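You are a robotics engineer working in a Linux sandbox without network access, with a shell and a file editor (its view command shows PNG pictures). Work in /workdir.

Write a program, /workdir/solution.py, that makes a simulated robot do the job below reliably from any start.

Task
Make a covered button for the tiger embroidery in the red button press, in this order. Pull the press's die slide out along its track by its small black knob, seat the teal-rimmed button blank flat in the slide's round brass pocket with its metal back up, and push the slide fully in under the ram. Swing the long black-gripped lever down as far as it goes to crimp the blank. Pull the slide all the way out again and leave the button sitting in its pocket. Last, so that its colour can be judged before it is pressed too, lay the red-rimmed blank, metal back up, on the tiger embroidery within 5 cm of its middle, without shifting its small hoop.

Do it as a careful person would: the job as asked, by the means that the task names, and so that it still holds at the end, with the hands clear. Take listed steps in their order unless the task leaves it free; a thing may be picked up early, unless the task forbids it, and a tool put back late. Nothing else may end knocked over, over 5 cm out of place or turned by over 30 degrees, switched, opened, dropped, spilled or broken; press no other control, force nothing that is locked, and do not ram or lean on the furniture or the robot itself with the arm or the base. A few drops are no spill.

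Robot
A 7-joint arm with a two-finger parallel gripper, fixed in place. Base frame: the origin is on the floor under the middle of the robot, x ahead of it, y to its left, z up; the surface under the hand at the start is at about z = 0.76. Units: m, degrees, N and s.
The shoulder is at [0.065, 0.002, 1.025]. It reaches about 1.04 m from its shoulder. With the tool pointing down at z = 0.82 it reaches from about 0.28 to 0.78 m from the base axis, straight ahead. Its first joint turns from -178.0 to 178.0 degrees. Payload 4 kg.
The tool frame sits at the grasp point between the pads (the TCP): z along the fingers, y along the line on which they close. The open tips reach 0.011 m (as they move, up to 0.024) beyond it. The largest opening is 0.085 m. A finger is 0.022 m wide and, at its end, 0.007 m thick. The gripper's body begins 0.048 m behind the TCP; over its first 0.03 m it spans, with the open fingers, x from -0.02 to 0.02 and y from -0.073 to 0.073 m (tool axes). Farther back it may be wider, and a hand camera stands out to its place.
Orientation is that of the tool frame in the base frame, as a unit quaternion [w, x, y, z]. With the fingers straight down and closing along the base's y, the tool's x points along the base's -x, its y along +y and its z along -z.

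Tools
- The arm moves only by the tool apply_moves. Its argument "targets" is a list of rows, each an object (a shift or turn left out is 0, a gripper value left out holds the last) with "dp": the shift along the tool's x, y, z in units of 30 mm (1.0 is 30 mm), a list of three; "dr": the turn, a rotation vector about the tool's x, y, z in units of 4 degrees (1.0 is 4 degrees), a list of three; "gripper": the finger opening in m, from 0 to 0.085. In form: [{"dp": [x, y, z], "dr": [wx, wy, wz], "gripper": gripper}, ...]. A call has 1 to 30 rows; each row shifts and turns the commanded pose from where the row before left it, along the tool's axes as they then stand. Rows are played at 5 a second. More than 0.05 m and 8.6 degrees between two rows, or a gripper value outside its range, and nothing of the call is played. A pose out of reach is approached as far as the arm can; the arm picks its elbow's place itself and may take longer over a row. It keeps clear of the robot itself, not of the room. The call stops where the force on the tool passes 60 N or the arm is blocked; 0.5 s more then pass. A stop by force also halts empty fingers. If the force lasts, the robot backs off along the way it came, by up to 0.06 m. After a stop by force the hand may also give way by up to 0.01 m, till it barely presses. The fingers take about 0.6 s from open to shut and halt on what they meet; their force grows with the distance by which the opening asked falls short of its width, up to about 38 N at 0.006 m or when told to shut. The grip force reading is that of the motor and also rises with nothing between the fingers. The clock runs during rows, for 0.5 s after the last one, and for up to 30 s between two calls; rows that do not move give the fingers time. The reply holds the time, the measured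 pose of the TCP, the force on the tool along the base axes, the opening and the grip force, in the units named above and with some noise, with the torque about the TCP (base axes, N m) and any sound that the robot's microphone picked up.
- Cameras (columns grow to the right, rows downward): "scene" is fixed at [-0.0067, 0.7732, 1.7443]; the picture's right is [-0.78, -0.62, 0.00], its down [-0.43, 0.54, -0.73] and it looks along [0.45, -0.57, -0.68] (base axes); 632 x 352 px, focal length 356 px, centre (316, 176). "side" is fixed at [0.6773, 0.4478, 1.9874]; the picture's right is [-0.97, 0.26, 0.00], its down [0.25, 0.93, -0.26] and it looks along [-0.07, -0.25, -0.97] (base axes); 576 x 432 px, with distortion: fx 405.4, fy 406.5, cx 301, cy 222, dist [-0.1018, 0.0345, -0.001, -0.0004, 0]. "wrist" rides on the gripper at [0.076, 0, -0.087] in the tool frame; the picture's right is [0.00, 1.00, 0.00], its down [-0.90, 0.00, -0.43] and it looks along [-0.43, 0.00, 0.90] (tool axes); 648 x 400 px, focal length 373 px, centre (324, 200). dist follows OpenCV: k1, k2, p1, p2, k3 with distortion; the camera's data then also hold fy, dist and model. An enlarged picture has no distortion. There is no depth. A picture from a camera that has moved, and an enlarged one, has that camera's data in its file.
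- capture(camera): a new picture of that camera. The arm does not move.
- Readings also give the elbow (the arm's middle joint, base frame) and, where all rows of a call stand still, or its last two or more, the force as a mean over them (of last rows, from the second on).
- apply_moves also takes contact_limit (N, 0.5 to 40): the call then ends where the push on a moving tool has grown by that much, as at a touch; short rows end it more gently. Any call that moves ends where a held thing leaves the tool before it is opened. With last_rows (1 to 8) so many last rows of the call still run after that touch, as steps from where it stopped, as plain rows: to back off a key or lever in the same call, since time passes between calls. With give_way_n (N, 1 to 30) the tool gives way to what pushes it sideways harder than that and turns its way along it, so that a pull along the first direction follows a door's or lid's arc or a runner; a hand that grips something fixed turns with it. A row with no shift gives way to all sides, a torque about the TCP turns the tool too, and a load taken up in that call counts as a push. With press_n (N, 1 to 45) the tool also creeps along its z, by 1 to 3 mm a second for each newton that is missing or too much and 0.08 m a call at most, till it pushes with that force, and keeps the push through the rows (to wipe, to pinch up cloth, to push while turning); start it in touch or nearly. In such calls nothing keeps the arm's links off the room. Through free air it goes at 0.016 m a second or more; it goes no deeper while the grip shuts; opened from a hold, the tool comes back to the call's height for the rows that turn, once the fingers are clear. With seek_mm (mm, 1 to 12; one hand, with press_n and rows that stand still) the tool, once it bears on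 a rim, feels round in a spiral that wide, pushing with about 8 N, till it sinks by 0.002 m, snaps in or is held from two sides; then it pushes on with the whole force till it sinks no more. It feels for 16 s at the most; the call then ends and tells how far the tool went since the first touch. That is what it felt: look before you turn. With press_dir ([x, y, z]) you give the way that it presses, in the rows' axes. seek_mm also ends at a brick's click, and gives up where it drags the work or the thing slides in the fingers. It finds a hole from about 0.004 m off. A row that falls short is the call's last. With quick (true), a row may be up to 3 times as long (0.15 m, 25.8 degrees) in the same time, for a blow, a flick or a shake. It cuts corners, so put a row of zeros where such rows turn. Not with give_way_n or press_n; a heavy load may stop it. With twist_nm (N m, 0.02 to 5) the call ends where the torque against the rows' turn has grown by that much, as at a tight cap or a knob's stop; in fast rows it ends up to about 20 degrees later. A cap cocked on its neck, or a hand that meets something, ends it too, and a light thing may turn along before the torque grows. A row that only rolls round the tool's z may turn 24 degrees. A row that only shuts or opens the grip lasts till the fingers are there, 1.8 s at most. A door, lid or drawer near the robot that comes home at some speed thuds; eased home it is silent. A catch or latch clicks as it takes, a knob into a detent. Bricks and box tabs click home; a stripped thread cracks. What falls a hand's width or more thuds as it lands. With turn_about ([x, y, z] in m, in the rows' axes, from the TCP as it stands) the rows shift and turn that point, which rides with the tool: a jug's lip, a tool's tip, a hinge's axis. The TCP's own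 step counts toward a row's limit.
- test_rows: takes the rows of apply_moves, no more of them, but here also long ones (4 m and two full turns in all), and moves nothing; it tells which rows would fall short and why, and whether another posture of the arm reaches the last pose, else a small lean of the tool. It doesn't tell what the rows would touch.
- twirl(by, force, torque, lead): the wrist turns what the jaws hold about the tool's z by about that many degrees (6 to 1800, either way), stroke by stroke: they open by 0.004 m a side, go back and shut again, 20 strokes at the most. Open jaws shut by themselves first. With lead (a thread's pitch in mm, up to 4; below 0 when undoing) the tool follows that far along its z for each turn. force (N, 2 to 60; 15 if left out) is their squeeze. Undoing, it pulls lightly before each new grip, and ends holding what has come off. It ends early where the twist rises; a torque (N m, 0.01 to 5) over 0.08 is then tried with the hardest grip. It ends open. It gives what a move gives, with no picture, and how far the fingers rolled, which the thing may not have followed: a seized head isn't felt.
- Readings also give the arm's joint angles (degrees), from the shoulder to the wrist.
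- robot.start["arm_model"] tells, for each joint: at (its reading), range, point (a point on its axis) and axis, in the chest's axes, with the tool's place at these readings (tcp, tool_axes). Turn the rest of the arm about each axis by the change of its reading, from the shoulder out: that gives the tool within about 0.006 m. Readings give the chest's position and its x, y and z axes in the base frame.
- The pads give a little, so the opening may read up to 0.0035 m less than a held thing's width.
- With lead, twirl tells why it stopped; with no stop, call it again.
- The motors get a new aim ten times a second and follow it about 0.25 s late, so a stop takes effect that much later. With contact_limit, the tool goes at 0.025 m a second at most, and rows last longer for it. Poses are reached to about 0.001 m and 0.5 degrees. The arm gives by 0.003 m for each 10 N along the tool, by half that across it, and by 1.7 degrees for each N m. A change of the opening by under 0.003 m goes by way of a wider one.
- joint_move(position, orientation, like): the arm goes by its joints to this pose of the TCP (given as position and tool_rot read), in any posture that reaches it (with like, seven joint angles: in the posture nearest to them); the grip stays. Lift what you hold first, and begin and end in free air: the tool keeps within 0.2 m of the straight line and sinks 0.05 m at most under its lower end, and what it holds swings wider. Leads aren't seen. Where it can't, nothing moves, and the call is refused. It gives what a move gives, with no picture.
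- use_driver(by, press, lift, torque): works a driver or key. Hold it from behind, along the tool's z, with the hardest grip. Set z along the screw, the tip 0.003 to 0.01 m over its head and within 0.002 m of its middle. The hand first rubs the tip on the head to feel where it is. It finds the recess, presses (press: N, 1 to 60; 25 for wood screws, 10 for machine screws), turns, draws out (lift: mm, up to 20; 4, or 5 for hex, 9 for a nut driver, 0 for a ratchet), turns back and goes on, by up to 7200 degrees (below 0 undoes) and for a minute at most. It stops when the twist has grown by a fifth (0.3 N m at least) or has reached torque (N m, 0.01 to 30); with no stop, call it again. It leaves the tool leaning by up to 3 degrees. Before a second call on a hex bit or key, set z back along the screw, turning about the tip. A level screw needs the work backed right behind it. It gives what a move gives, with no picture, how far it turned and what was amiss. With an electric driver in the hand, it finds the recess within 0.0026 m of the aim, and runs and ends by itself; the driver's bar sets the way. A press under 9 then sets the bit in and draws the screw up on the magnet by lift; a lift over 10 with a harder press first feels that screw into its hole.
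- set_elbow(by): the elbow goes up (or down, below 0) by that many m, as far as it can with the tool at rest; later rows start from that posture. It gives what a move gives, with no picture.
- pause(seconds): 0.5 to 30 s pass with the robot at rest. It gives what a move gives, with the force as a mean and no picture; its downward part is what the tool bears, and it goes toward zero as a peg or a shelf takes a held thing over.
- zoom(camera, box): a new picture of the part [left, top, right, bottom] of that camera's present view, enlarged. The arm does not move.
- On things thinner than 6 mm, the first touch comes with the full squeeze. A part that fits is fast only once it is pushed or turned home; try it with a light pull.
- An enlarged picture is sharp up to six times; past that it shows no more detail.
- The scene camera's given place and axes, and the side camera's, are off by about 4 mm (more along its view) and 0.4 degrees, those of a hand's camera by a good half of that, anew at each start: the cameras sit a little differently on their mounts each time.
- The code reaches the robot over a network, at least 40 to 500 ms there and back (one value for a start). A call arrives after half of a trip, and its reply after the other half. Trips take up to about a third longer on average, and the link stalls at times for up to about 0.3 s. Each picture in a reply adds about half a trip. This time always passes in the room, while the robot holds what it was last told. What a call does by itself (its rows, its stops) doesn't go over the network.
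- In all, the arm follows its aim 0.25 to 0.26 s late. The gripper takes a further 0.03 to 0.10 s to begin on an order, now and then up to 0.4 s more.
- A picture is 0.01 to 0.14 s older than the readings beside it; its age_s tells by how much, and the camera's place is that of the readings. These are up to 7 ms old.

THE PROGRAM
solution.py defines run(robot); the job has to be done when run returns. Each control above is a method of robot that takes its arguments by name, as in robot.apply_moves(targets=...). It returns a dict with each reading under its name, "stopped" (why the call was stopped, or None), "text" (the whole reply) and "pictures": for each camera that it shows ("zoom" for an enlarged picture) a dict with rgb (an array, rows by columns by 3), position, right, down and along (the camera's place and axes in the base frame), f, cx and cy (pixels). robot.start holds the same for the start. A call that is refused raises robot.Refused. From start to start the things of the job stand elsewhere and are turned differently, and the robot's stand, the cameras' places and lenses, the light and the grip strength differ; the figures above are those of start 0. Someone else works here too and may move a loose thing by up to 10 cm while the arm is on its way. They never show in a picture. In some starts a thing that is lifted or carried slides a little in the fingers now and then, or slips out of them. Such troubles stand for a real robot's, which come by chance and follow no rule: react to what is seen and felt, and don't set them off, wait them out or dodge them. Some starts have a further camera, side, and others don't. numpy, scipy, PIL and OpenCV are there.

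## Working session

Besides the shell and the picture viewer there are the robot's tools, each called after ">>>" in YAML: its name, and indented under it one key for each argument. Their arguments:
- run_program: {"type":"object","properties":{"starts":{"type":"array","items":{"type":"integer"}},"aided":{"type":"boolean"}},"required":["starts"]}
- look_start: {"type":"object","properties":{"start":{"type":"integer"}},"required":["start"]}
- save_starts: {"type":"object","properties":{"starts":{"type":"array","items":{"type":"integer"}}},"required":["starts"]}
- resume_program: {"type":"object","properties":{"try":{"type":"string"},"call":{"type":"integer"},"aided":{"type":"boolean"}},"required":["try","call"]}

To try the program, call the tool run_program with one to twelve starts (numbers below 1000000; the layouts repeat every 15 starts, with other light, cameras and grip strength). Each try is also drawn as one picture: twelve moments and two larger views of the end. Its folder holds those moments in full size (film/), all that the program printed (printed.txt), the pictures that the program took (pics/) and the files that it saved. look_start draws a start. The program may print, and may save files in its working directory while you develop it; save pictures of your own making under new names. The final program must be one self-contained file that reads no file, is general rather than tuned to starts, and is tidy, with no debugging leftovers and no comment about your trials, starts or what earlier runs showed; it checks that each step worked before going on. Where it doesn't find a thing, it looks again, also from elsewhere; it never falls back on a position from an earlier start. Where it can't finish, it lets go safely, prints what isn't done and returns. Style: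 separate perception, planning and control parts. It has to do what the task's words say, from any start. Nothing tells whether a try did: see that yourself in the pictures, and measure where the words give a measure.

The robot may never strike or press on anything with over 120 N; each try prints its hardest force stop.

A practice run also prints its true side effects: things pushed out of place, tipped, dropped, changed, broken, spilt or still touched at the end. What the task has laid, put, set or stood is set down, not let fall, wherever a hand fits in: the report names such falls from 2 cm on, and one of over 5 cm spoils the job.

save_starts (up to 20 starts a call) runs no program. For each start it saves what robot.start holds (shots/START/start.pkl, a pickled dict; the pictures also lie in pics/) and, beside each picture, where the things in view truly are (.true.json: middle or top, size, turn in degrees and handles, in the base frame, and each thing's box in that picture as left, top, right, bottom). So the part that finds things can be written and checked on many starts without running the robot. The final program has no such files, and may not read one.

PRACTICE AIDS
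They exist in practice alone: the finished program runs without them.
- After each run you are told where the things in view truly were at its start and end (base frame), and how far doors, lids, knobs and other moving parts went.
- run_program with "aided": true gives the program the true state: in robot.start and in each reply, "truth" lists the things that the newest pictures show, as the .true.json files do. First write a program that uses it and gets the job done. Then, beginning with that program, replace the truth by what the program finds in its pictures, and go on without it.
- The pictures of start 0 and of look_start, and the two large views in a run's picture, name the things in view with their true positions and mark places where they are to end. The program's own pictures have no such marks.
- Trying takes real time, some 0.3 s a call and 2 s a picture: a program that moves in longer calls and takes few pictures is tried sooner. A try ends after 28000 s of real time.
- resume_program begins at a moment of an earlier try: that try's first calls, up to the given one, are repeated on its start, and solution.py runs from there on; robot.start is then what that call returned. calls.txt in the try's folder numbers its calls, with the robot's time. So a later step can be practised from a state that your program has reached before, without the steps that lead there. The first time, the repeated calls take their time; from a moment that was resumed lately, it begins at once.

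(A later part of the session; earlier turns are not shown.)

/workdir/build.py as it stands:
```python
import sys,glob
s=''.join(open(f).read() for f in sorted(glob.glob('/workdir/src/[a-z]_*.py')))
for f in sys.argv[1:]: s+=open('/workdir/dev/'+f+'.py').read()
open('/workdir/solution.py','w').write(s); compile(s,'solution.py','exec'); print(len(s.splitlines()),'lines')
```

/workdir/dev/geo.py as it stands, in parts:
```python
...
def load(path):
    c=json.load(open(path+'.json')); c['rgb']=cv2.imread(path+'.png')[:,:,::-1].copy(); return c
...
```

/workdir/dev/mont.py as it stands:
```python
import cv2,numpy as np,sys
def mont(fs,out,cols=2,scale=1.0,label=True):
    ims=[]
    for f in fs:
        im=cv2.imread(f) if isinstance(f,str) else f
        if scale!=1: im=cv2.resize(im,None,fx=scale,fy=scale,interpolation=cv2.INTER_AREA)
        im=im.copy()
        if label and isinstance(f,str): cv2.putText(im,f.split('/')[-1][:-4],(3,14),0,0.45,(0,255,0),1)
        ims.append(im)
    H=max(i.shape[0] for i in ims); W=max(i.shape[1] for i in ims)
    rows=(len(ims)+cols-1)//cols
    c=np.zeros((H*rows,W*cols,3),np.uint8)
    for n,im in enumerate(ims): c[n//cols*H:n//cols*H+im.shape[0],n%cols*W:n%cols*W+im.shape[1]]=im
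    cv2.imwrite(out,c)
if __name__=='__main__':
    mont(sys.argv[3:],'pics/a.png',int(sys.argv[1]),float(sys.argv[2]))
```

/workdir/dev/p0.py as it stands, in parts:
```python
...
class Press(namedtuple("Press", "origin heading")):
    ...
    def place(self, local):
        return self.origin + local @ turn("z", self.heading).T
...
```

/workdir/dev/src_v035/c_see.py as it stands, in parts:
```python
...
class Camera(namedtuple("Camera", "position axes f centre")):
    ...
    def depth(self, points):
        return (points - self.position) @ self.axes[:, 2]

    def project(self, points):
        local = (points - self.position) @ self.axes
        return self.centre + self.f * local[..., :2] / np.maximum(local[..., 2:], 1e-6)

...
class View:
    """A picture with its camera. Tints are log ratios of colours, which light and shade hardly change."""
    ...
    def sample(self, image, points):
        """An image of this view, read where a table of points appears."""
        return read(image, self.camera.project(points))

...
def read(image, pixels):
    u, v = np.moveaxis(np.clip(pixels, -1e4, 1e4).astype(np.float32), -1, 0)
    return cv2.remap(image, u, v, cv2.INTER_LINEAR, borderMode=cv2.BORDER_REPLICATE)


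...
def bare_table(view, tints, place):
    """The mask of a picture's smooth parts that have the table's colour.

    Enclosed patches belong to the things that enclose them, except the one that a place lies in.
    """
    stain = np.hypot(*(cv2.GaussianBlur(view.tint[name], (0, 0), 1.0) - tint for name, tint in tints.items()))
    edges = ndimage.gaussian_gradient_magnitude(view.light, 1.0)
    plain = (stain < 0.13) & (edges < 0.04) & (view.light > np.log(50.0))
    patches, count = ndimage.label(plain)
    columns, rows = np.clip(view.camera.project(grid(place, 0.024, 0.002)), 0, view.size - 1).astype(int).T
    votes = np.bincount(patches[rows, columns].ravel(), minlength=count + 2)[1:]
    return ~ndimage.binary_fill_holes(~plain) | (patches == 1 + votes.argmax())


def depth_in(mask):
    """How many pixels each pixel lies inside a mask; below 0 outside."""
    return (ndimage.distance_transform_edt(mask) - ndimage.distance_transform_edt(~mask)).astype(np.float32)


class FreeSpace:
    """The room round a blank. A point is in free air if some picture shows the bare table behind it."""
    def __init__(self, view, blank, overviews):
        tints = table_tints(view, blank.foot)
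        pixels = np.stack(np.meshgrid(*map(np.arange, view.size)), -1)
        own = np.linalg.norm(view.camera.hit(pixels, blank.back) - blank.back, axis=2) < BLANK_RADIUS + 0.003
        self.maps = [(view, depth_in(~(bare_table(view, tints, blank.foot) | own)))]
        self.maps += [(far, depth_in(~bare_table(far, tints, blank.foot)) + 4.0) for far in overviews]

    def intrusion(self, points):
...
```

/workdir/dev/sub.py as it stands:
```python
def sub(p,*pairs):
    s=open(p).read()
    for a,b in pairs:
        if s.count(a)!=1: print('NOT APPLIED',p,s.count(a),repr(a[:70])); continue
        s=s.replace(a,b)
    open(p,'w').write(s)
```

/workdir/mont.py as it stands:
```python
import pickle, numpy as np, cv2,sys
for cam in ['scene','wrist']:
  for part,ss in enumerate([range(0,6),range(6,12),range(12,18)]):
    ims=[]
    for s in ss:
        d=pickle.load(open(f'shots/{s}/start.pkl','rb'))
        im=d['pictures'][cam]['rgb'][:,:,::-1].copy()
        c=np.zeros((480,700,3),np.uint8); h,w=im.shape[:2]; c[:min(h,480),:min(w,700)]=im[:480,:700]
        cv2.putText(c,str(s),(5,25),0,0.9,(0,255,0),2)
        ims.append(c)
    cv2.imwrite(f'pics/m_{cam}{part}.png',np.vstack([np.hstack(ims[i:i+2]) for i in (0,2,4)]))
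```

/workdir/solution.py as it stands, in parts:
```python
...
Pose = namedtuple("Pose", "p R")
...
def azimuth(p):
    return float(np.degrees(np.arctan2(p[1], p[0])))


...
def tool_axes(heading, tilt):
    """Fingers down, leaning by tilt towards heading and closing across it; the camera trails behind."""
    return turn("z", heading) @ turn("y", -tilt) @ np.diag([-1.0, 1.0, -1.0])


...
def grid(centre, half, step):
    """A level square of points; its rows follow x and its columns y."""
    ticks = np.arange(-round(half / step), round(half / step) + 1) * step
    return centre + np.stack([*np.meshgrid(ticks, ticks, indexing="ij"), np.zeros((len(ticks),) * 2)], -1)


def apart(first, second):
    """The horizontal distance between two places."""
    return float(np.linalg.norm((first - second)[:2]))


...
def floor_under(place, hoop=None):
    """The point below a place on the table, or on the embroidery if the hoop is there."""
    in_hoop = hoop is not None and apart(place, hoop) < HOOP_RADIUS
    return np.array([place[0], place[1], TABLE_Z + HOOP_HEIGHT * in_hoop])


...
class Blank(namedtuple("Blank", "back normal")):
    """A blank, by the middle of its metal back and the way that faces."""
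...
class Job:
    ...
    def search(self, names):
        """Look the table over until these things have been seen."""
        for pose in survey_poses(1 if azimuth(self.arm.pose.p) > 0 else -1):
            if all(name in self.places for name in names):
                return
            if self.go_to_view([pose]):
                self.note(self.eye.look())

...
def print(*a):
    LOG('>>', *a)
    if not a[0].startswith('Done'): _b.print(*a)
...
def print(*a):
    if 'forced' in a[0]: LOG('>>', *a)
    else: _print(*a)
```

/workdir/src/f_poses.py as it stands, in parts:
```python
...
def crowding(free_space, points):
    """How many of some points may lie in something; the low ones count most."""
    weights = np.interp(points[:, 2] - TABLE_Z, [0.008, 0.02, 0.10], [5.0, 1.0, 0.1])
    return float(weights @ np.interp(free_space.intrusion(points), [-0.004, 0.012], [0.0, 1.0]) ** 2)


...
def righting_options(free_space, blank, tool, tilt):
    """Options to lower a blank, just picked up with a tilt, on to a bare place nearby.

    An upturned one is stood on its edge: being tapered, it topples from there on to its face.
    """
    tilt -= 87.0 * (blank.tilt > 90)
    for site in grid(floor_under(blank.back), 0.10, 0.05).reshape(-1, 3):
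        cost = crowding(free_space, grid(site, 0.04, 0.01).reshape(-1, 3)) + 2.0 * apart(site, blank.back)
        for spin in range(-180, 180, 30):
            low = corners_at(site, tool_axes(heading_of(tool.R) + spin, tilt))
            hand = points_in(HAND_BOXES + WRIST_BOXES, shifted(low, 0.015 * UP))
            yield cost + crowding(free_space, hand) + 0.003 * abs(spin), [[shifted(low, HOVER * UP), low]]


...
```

View /workdir/pics/a.png

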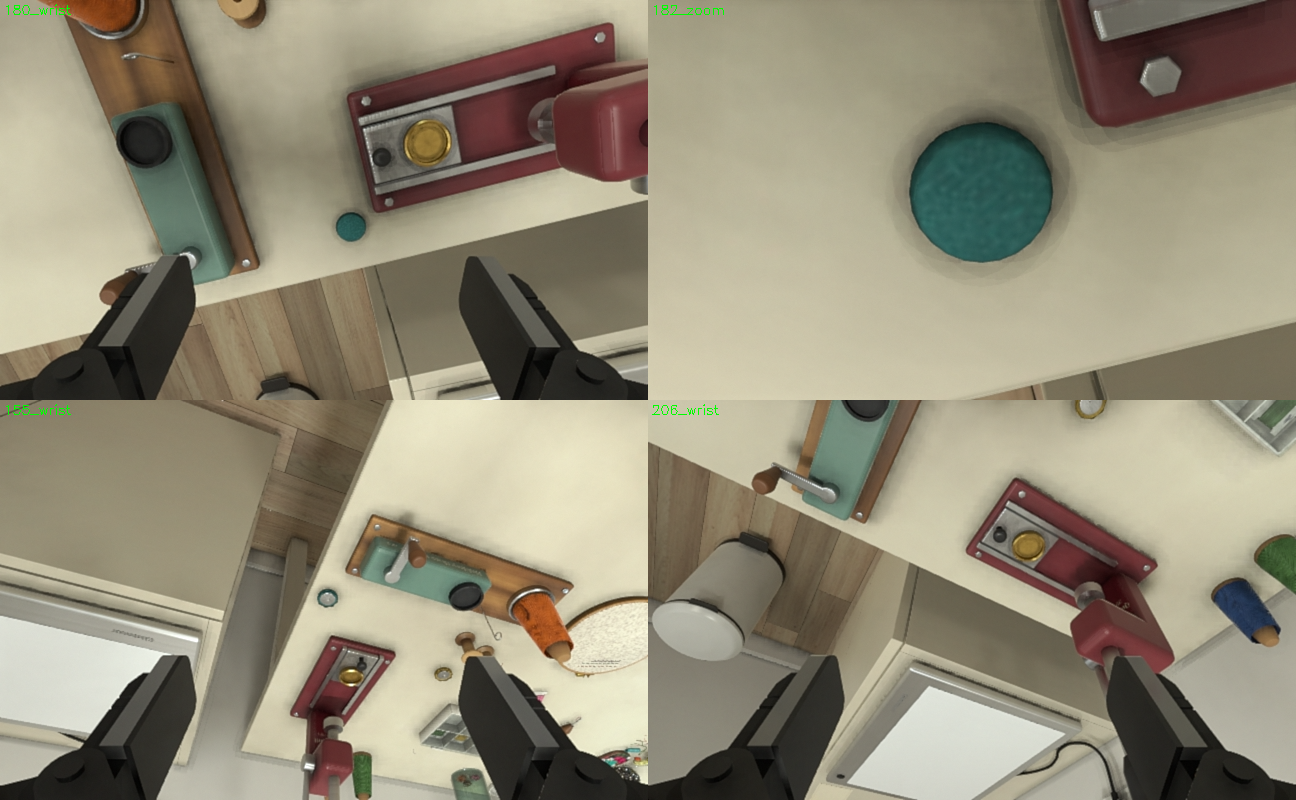

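```bash
cd /workdir; cat dev/lib.py | head -40; cat runs/040_start124/pics/180_wrist.json | head -c 600; echo; grep -l "find_face teal Blank\|find_face red Blank" runs/*/log.txt
```

```text
import numpy as np, cv2, pickle
from scipy.spatial.transform import Rotation as Rot
def quat2R(q): return Rot.from_quat([q[1],q[2],q[3],q[0]]).as_matrix()
def R2quat(R):
    q=Rot.from_matrix(R).as_quat(); return [float(q[3]),float(q[0]),float(q[1]),float(q[2])]
def toolR(head,tilt=0,roll=0):
    R0=np.diag([-1.,1,-1])
    return Rot.from_euler('z',head,degrees=True).as_matrix()@Rot.from_euler('y',-tilt,degrees=True).as_matrix()@R0@Rot.from_euler('z',roll,degrees=True).as_matrix()
class Arm:
    def __init__(s,robot):
        s.r=robot; s.last=robot.start
    @property
    def p(s): return np.array(s.last['position'])
    @property
    def R(s): return quat2R(s.last['tool_rot'])
    def rows(s,poses,step=0.04,rstep=7,grip=None):
        p,R=s.p,s.R; rows=[]
        for p1,R1 in poses:
            p1=np.array(p1,float)
            rv=Rot.from_matrix(R.T@R1).as_rotvec()
            n=max(1,int(np.ceil(max(np.linalg.norm(p1-p)/step,np.degrees(np.linalg.norm(rv))/rstep))))
            d=(p1-p)/n; dR=Rot.from_rotvec(rv/n).as_matrix()
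            for i in range(n):
                row={'dp':(R.T@d/0.03).tolist(),'dr':(np.degrees(rv/n)/4).tolist()}
                if grip is not None: row['gripper']=grip
                rows.append(row); R=R@dR
            p=p1
        return rows
    def go(s,poses,step=0.04,rstep=7,grip=None,**kw):
        rows=s.rows(poses,step,rstep,grip)
        for i in range(0,len(rows),30):
            s.last=s.r.apply_moves(targets=rows[i:i+30],**kw)
            if s.last['stopped']: break
        e=s.p-np.array(poses[-1][0]); a=np.degrees(Rot.from_matrix(poses[-1][1].T@s.R).magnitude())
        print('go',np.round(poses[-1][0],4),'err',np.round(e*1000,1),round(a,2),'stop',s.last['stopped'],'F',s.last['ft_force'],'open',s.last['opening'],'q',s.last['joint angles'],'t',s.last['time'])
        return s.last
    def grip(s,w,n=1):
        s.last=s.r.apply_moves(targets=[{'gripper':w}]*n); print('grip',w,s.last['opening'],s.last['finger_force'],s.last['ft_force']); return s.last
def jmove(a,k,p,R,like):
    q=k.ik(np.array(p,float),R,like)
{"position": [0.6598, -0.0818, 1.0987], "right": [0.9659, -0.2587, -0.0037], "down": [-0.2485, -0.9315, 0.2656], "along": [-0.0722, -0.2556, -0.9641], "f": 372.8, "cx": 324.0, "cy": 200.0, "age_s": 0.038}
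runs/030_start54/log.txt
runs/030_start61/log.txt
runs/032_start78/log.txt
runs/033_start85/log.txt
runs/033_start87/log.txt
runs/033_start89/log.txt
runs/033_start90/log.txt
runs/033_start91/log.txt
runs/033_start93/log.txt
runs/034_start94/log.txt
runs/040_start123/log.txt
runs/040_start124/log.txt
```

```bash
cd /workdir; PYTHONPATH=dev python3 - <<'E'
from sub import sub
sub('src/c_see.py',
('''    """The mask of a picture's smooth parts that have the table's colour.

    Enclosed patches belong to the things that enclose them, except the one that a place lies in.
    """
''','''    """Masks of a picture's smooth patches that have the table's colour: of all, and of the one round a place.

    Enclosed patches belong to the things that enclose them, except the one round the place.
    """
'''),
('''    return ~ndimage.binary_fill_holes(~plain) | (patches == 1 + votes.argmax())
''','''    home = patches == 1 + votes.argmax()
    return ~ndimage.binary_fill_holes(~plain) | home, home
'''),
('''        self.maps = [(view, depth_in(~(bare_table(view, tints, blank.foot) | own)))]
        self.maps += [(far, depth_in(~bare_table(far, tints, blank.foot)) + 4.0) for far in overviews]
''','''        bare, home = bare_table(view, tints, blank.foot)
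        self.view, self.home = view, depth_in(np.pad(home | own, 1))[1:-1, 1:-1]
        self.maps = [(view, depth_in(~(bare | own)))]
        self.maps += [(far, depth_in(~bare_table(far, tints, blank.foot)[0]) + 4.0) for far in overviews]

    def margin(self, place):
        """How far a place lies inside the patch of table round the blank, and so at least from the table's edge."""
        return self.view.sample(self.home, place[None, None]).item() * self.view.camera.depth(place) / self.view.camera.f
'''))
sub('src/f_poses.py',
('''        cost = crowding(free_space, grid(site, 0.04, 0.01).reshape(-1, 3)) + 2.0 * apart(site, blank.back)
''','''        cost = (crowding(free_space, grid(site, 0.04, 0.01).reshape(-1, 3)) + 2.0 * apart(site, blank.back)
                + np.interp(free_space.margin(site), [0.0, 0.04, 0.08], [20.0, 2.0, 0.0]))
'''))
E
python3 build.py; cat > dev/t30.py <<'E'
import sys,glob,re,json,cv2,numpy as np
sys.path.insert(0,'/workdir'); sys.path.insert(0,'/workdir/dev')
import solution as S
from mont import mont
def view(f):
    d=json.load(open(f[:-4]+'.json')); d['rgb']=cv2.imread(f)[...,::-1]; return S.View(d,np.zeros(6))
ims=[]
for run in sys.argv[1:]:
    L=open(run+'/log.txt').read().splitlines()
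    pics=sorted(f for f in glob.glob(run+'/pics/*.png') if '/000_' not in f)
    n=-1; last=None; over=[]
    for l in L:
        m=re.match(r'\s*(\d+)\s+[\d.]+ (capture|zoom)',l)
        if m:
            n+=1
            if m.group(2)=='capture':
                last=pics[n]
        m=re.search(r'find_face (\w+) Blank\[\s*(\S+)\s+(\S+)\s+(\S+)',l.replace('-',' -').replace(']',' '))
        if m:
            v=view(last)
            if v.camera.position[2]>1.15: continue
            over=[view(f) for f in pics[:n] if 'wrist' in f and view(f).camera.position[2]>1.25][-6:]
            b=S.Blank(np.array([float(x) for x in m.groups()[1:]])/1000,-S.UP)
            fs=S.FreeSpace(v,b,over)
            im=cv2.imread(last).copy()
            im[fs.home>0]=im[fs.home>0]*0.7+np.array([0,70,0])
            tool=S.Pose(b.back,S.tool_axes(S.azimuth(b.back),24))
            opts=list(S.righting_options(fs,b,tool,24.0))
            best=np.array([o[0] for o in opts]).reshape(25,12).min(1)
            sites=S.grid(S.floor_under(b.back),0.10,0.05).reshape(-1,3)
            for s,c in zip(sites,best):
                u=tuple(v.camera.project(s).astype(int))
                old=c-np.interp(fs.margin(s),[0,.04,.08],[20,2,0])
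                cv2.circle(im,u,5 if c==best.min() else 2,(0,0,255),-1)
                cv2.putText(im,'%.1f'%c,(u[0]-10,u[1]-5),0,0.38,(255,0,0),1); cv2.putText(im,'%.1f'%old,(u[0]-10,u[1]+13),0,0.38,(0,0,0),1)
            cv2.putText(im,run[5:],(3,14),0,0.45,(0,255,255),1)
            ims.append(im)
print(len(ims))
mont(ims[:9],'pics/a.png',3,1.0)
E
python3 dev/t30.py runs/040_start124 runs/040_start123 runs/033_start85 runs/033_start87 runs/033_start89 runs/033_start90 runs/033_start91 runs/033_start93
```

```text
1448 linesTraceback (most recent call last):
  File "/workdir/dev/t30.py", line 17, in <module>
    last=pics[n]
         ~~~~^^^
IndexError: list index out of range
```

View /workdir/pics/a.png

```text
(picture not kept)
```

```bash
cd /workdir; sed -i 's/            n+=1$/            n+=1\n            if n>=len(pics): break/' dev/t30.py; python3 dev/t30.py runs/040_start124 runs/040_start123 runs/033_start85 runs/033_start87 runs/033_start89 runs/033_start90 runs/033_start91 runs/033_start93
```

```text
5
```

View /workdir/pics/a.png

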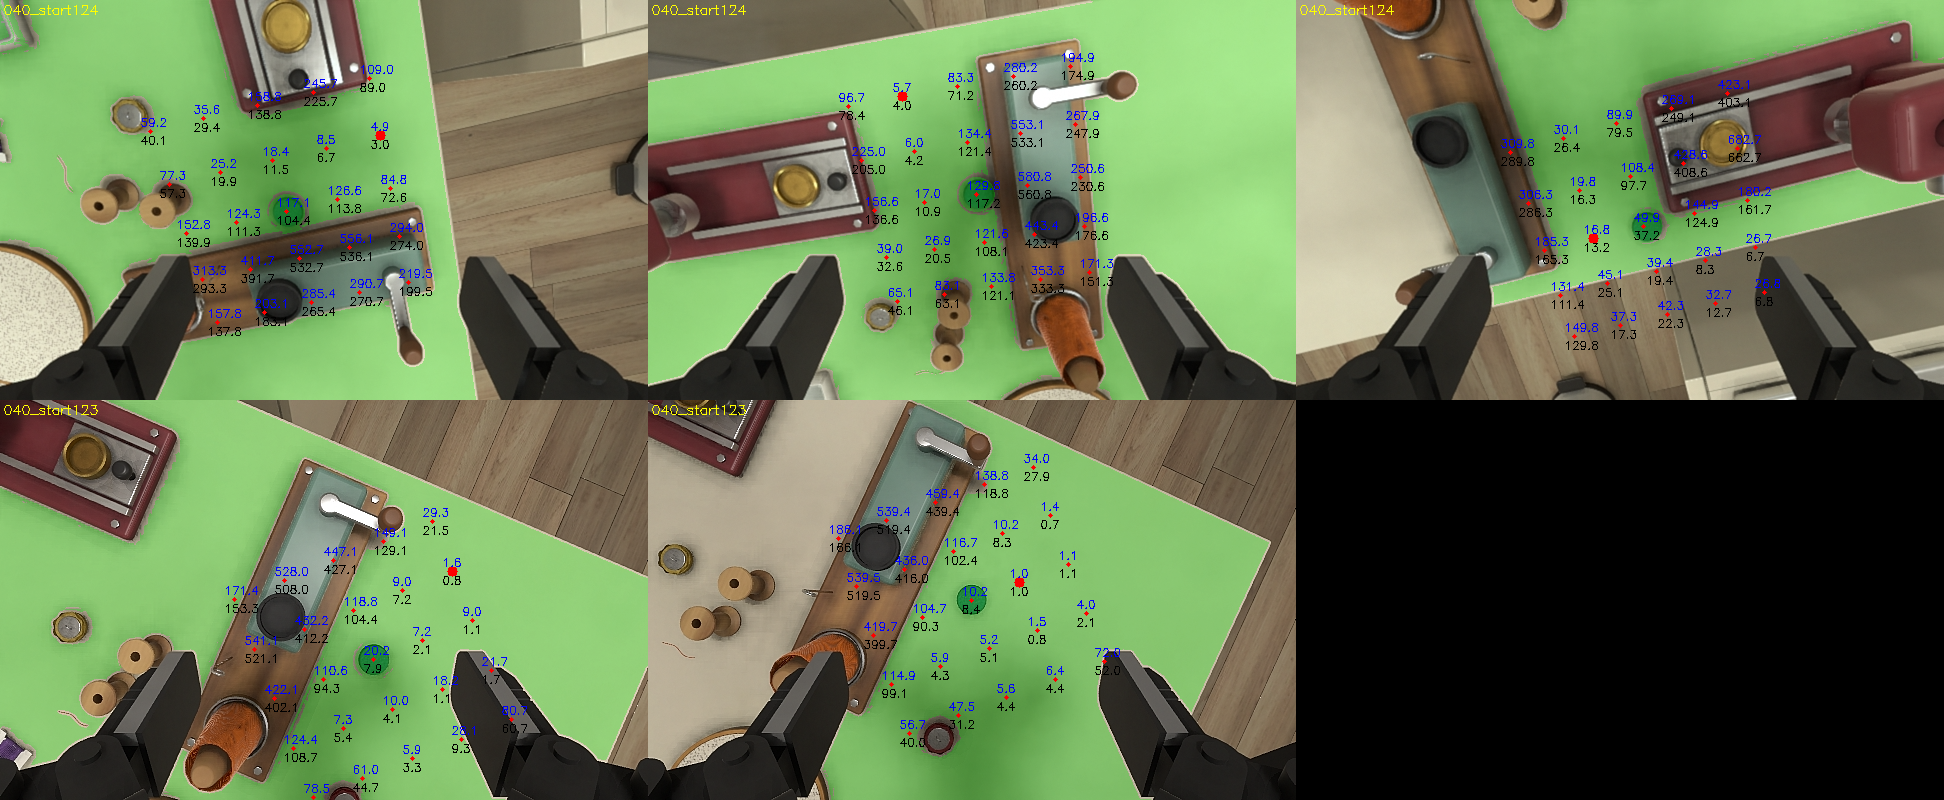

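```bash
cd /workdir; PYTHONPATH=dev python3 - <<'E'
from sub import sub
sub('src/f_poses.py',
('''[0.0, 0.04, 0.08], [20.0, 2.0, 0.0]))''','''[0.01, 0.025, 0.04, 0.08], [500.0, 20.0, 2.0, 0.0]))'''),
('''grid(floor_under(blank.back), 0.10, 0.05)''','''grid(floor_under(blank.back), 0.15, 0.05)'''))
sub('src/c_see.py',
('''        return self.view.sample(self.home, place[None, None]).item() * self.view.camera.depth(place) / self.view.camera.f
''','''        camera = self.view.camera
        return self.view.sample(self.home, place[None, None]).item() * camera.depth(place) / camera.f
'''))
E
python3 build.py; sed -i 's/reshape(25,12)/reshape(49,12)/; s/0.10,0.05/0.15,0.05/; s/; cv2.putText(im,.%.1f.%old.*$//' dev/t30.py; time python3 dev/t30.py runs/040_start124 runs/040_start123; awk 'length>120' solution.py; python3 -m pyflakes solution.py 2>&1 | head
```

```text
1449 lines
5
python3.13: No module named pyflakes
real	0m4.972s
user	0m5.008s
sys	0m0.135s
```

View /workdir/pics/a.png

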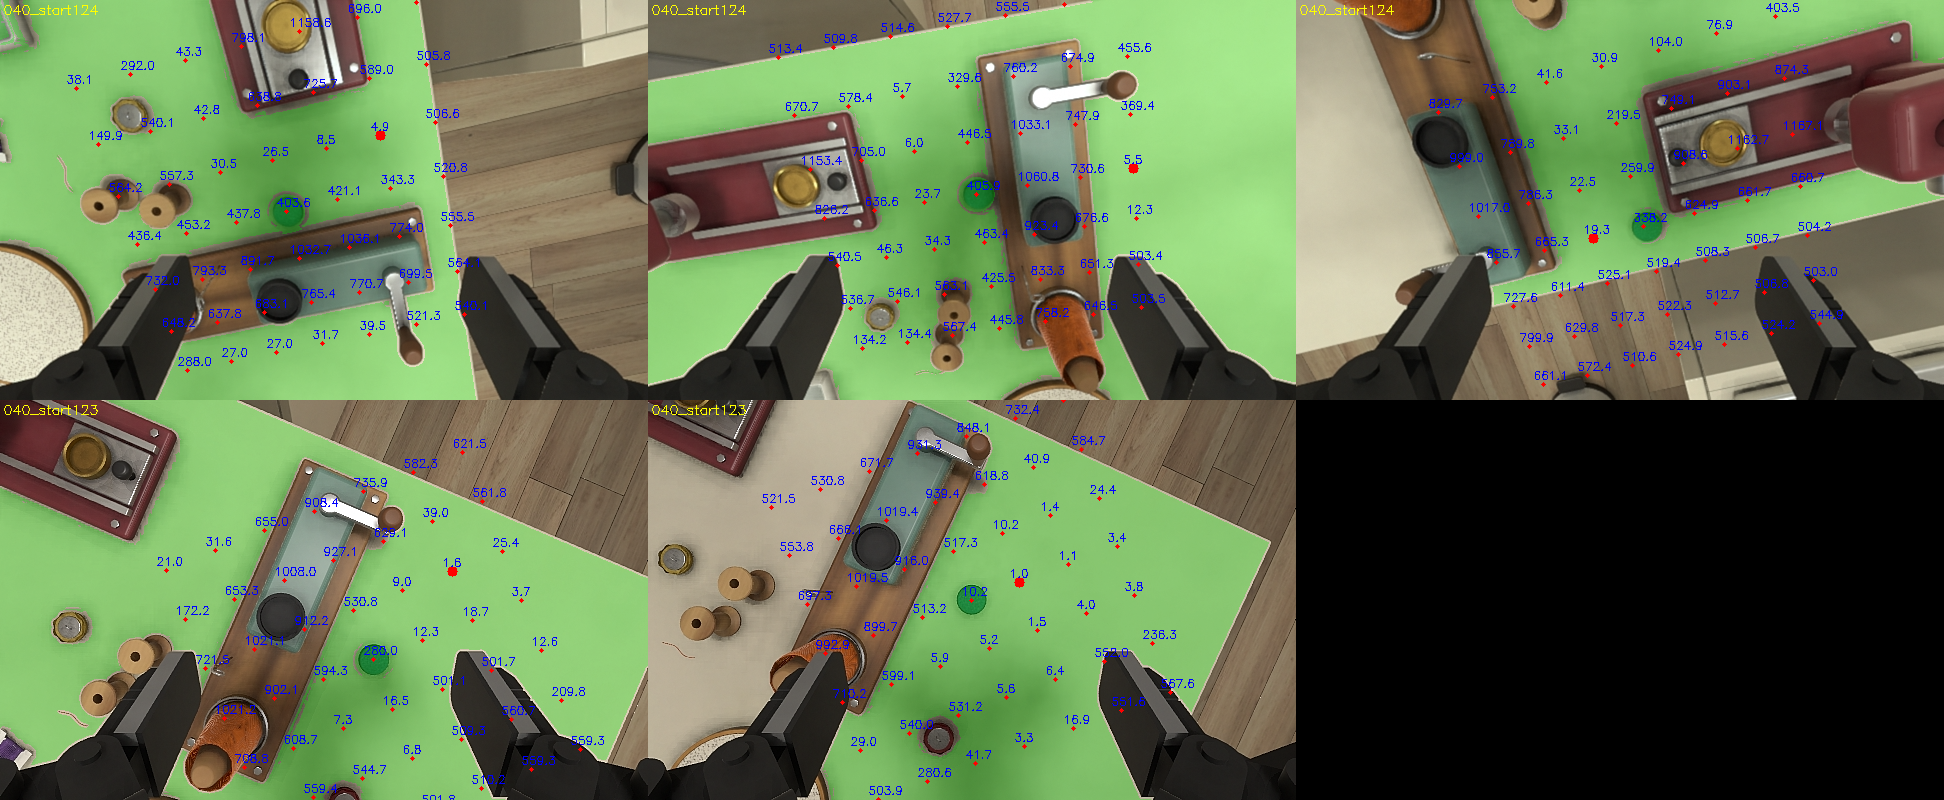

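```bash
cd /workdir; python3 build.py; python3 - <<'E'
import ast,re
s=open('solution.py').read(); t=ast.parse(s)
names=[]
for n in ast.walk(t):
    if isinstance(n,(ast.FunctionDef,ast.ClassDef)): names.append(n.name)
for n in t.body:
    if isinstance(n,ast.Assign):
        for x in ast.walk(n.targets[0]):
            if isinstance(x,ast.Name): names.append(x.id)
    if isinstance(n,(ast.Import,ast.ImportFrom)): names+= [a.asname or a.name for a in n.names]
print([n for n in set(names) if len(re.findall(r'\b'+n+r'\b',s))<2])
print('truth' in s, 'open(' in s)
E
cp solution.py dev/v041.py; cp -r src dev/src_v041
```

```text
1449 lines
['run']
False False
```

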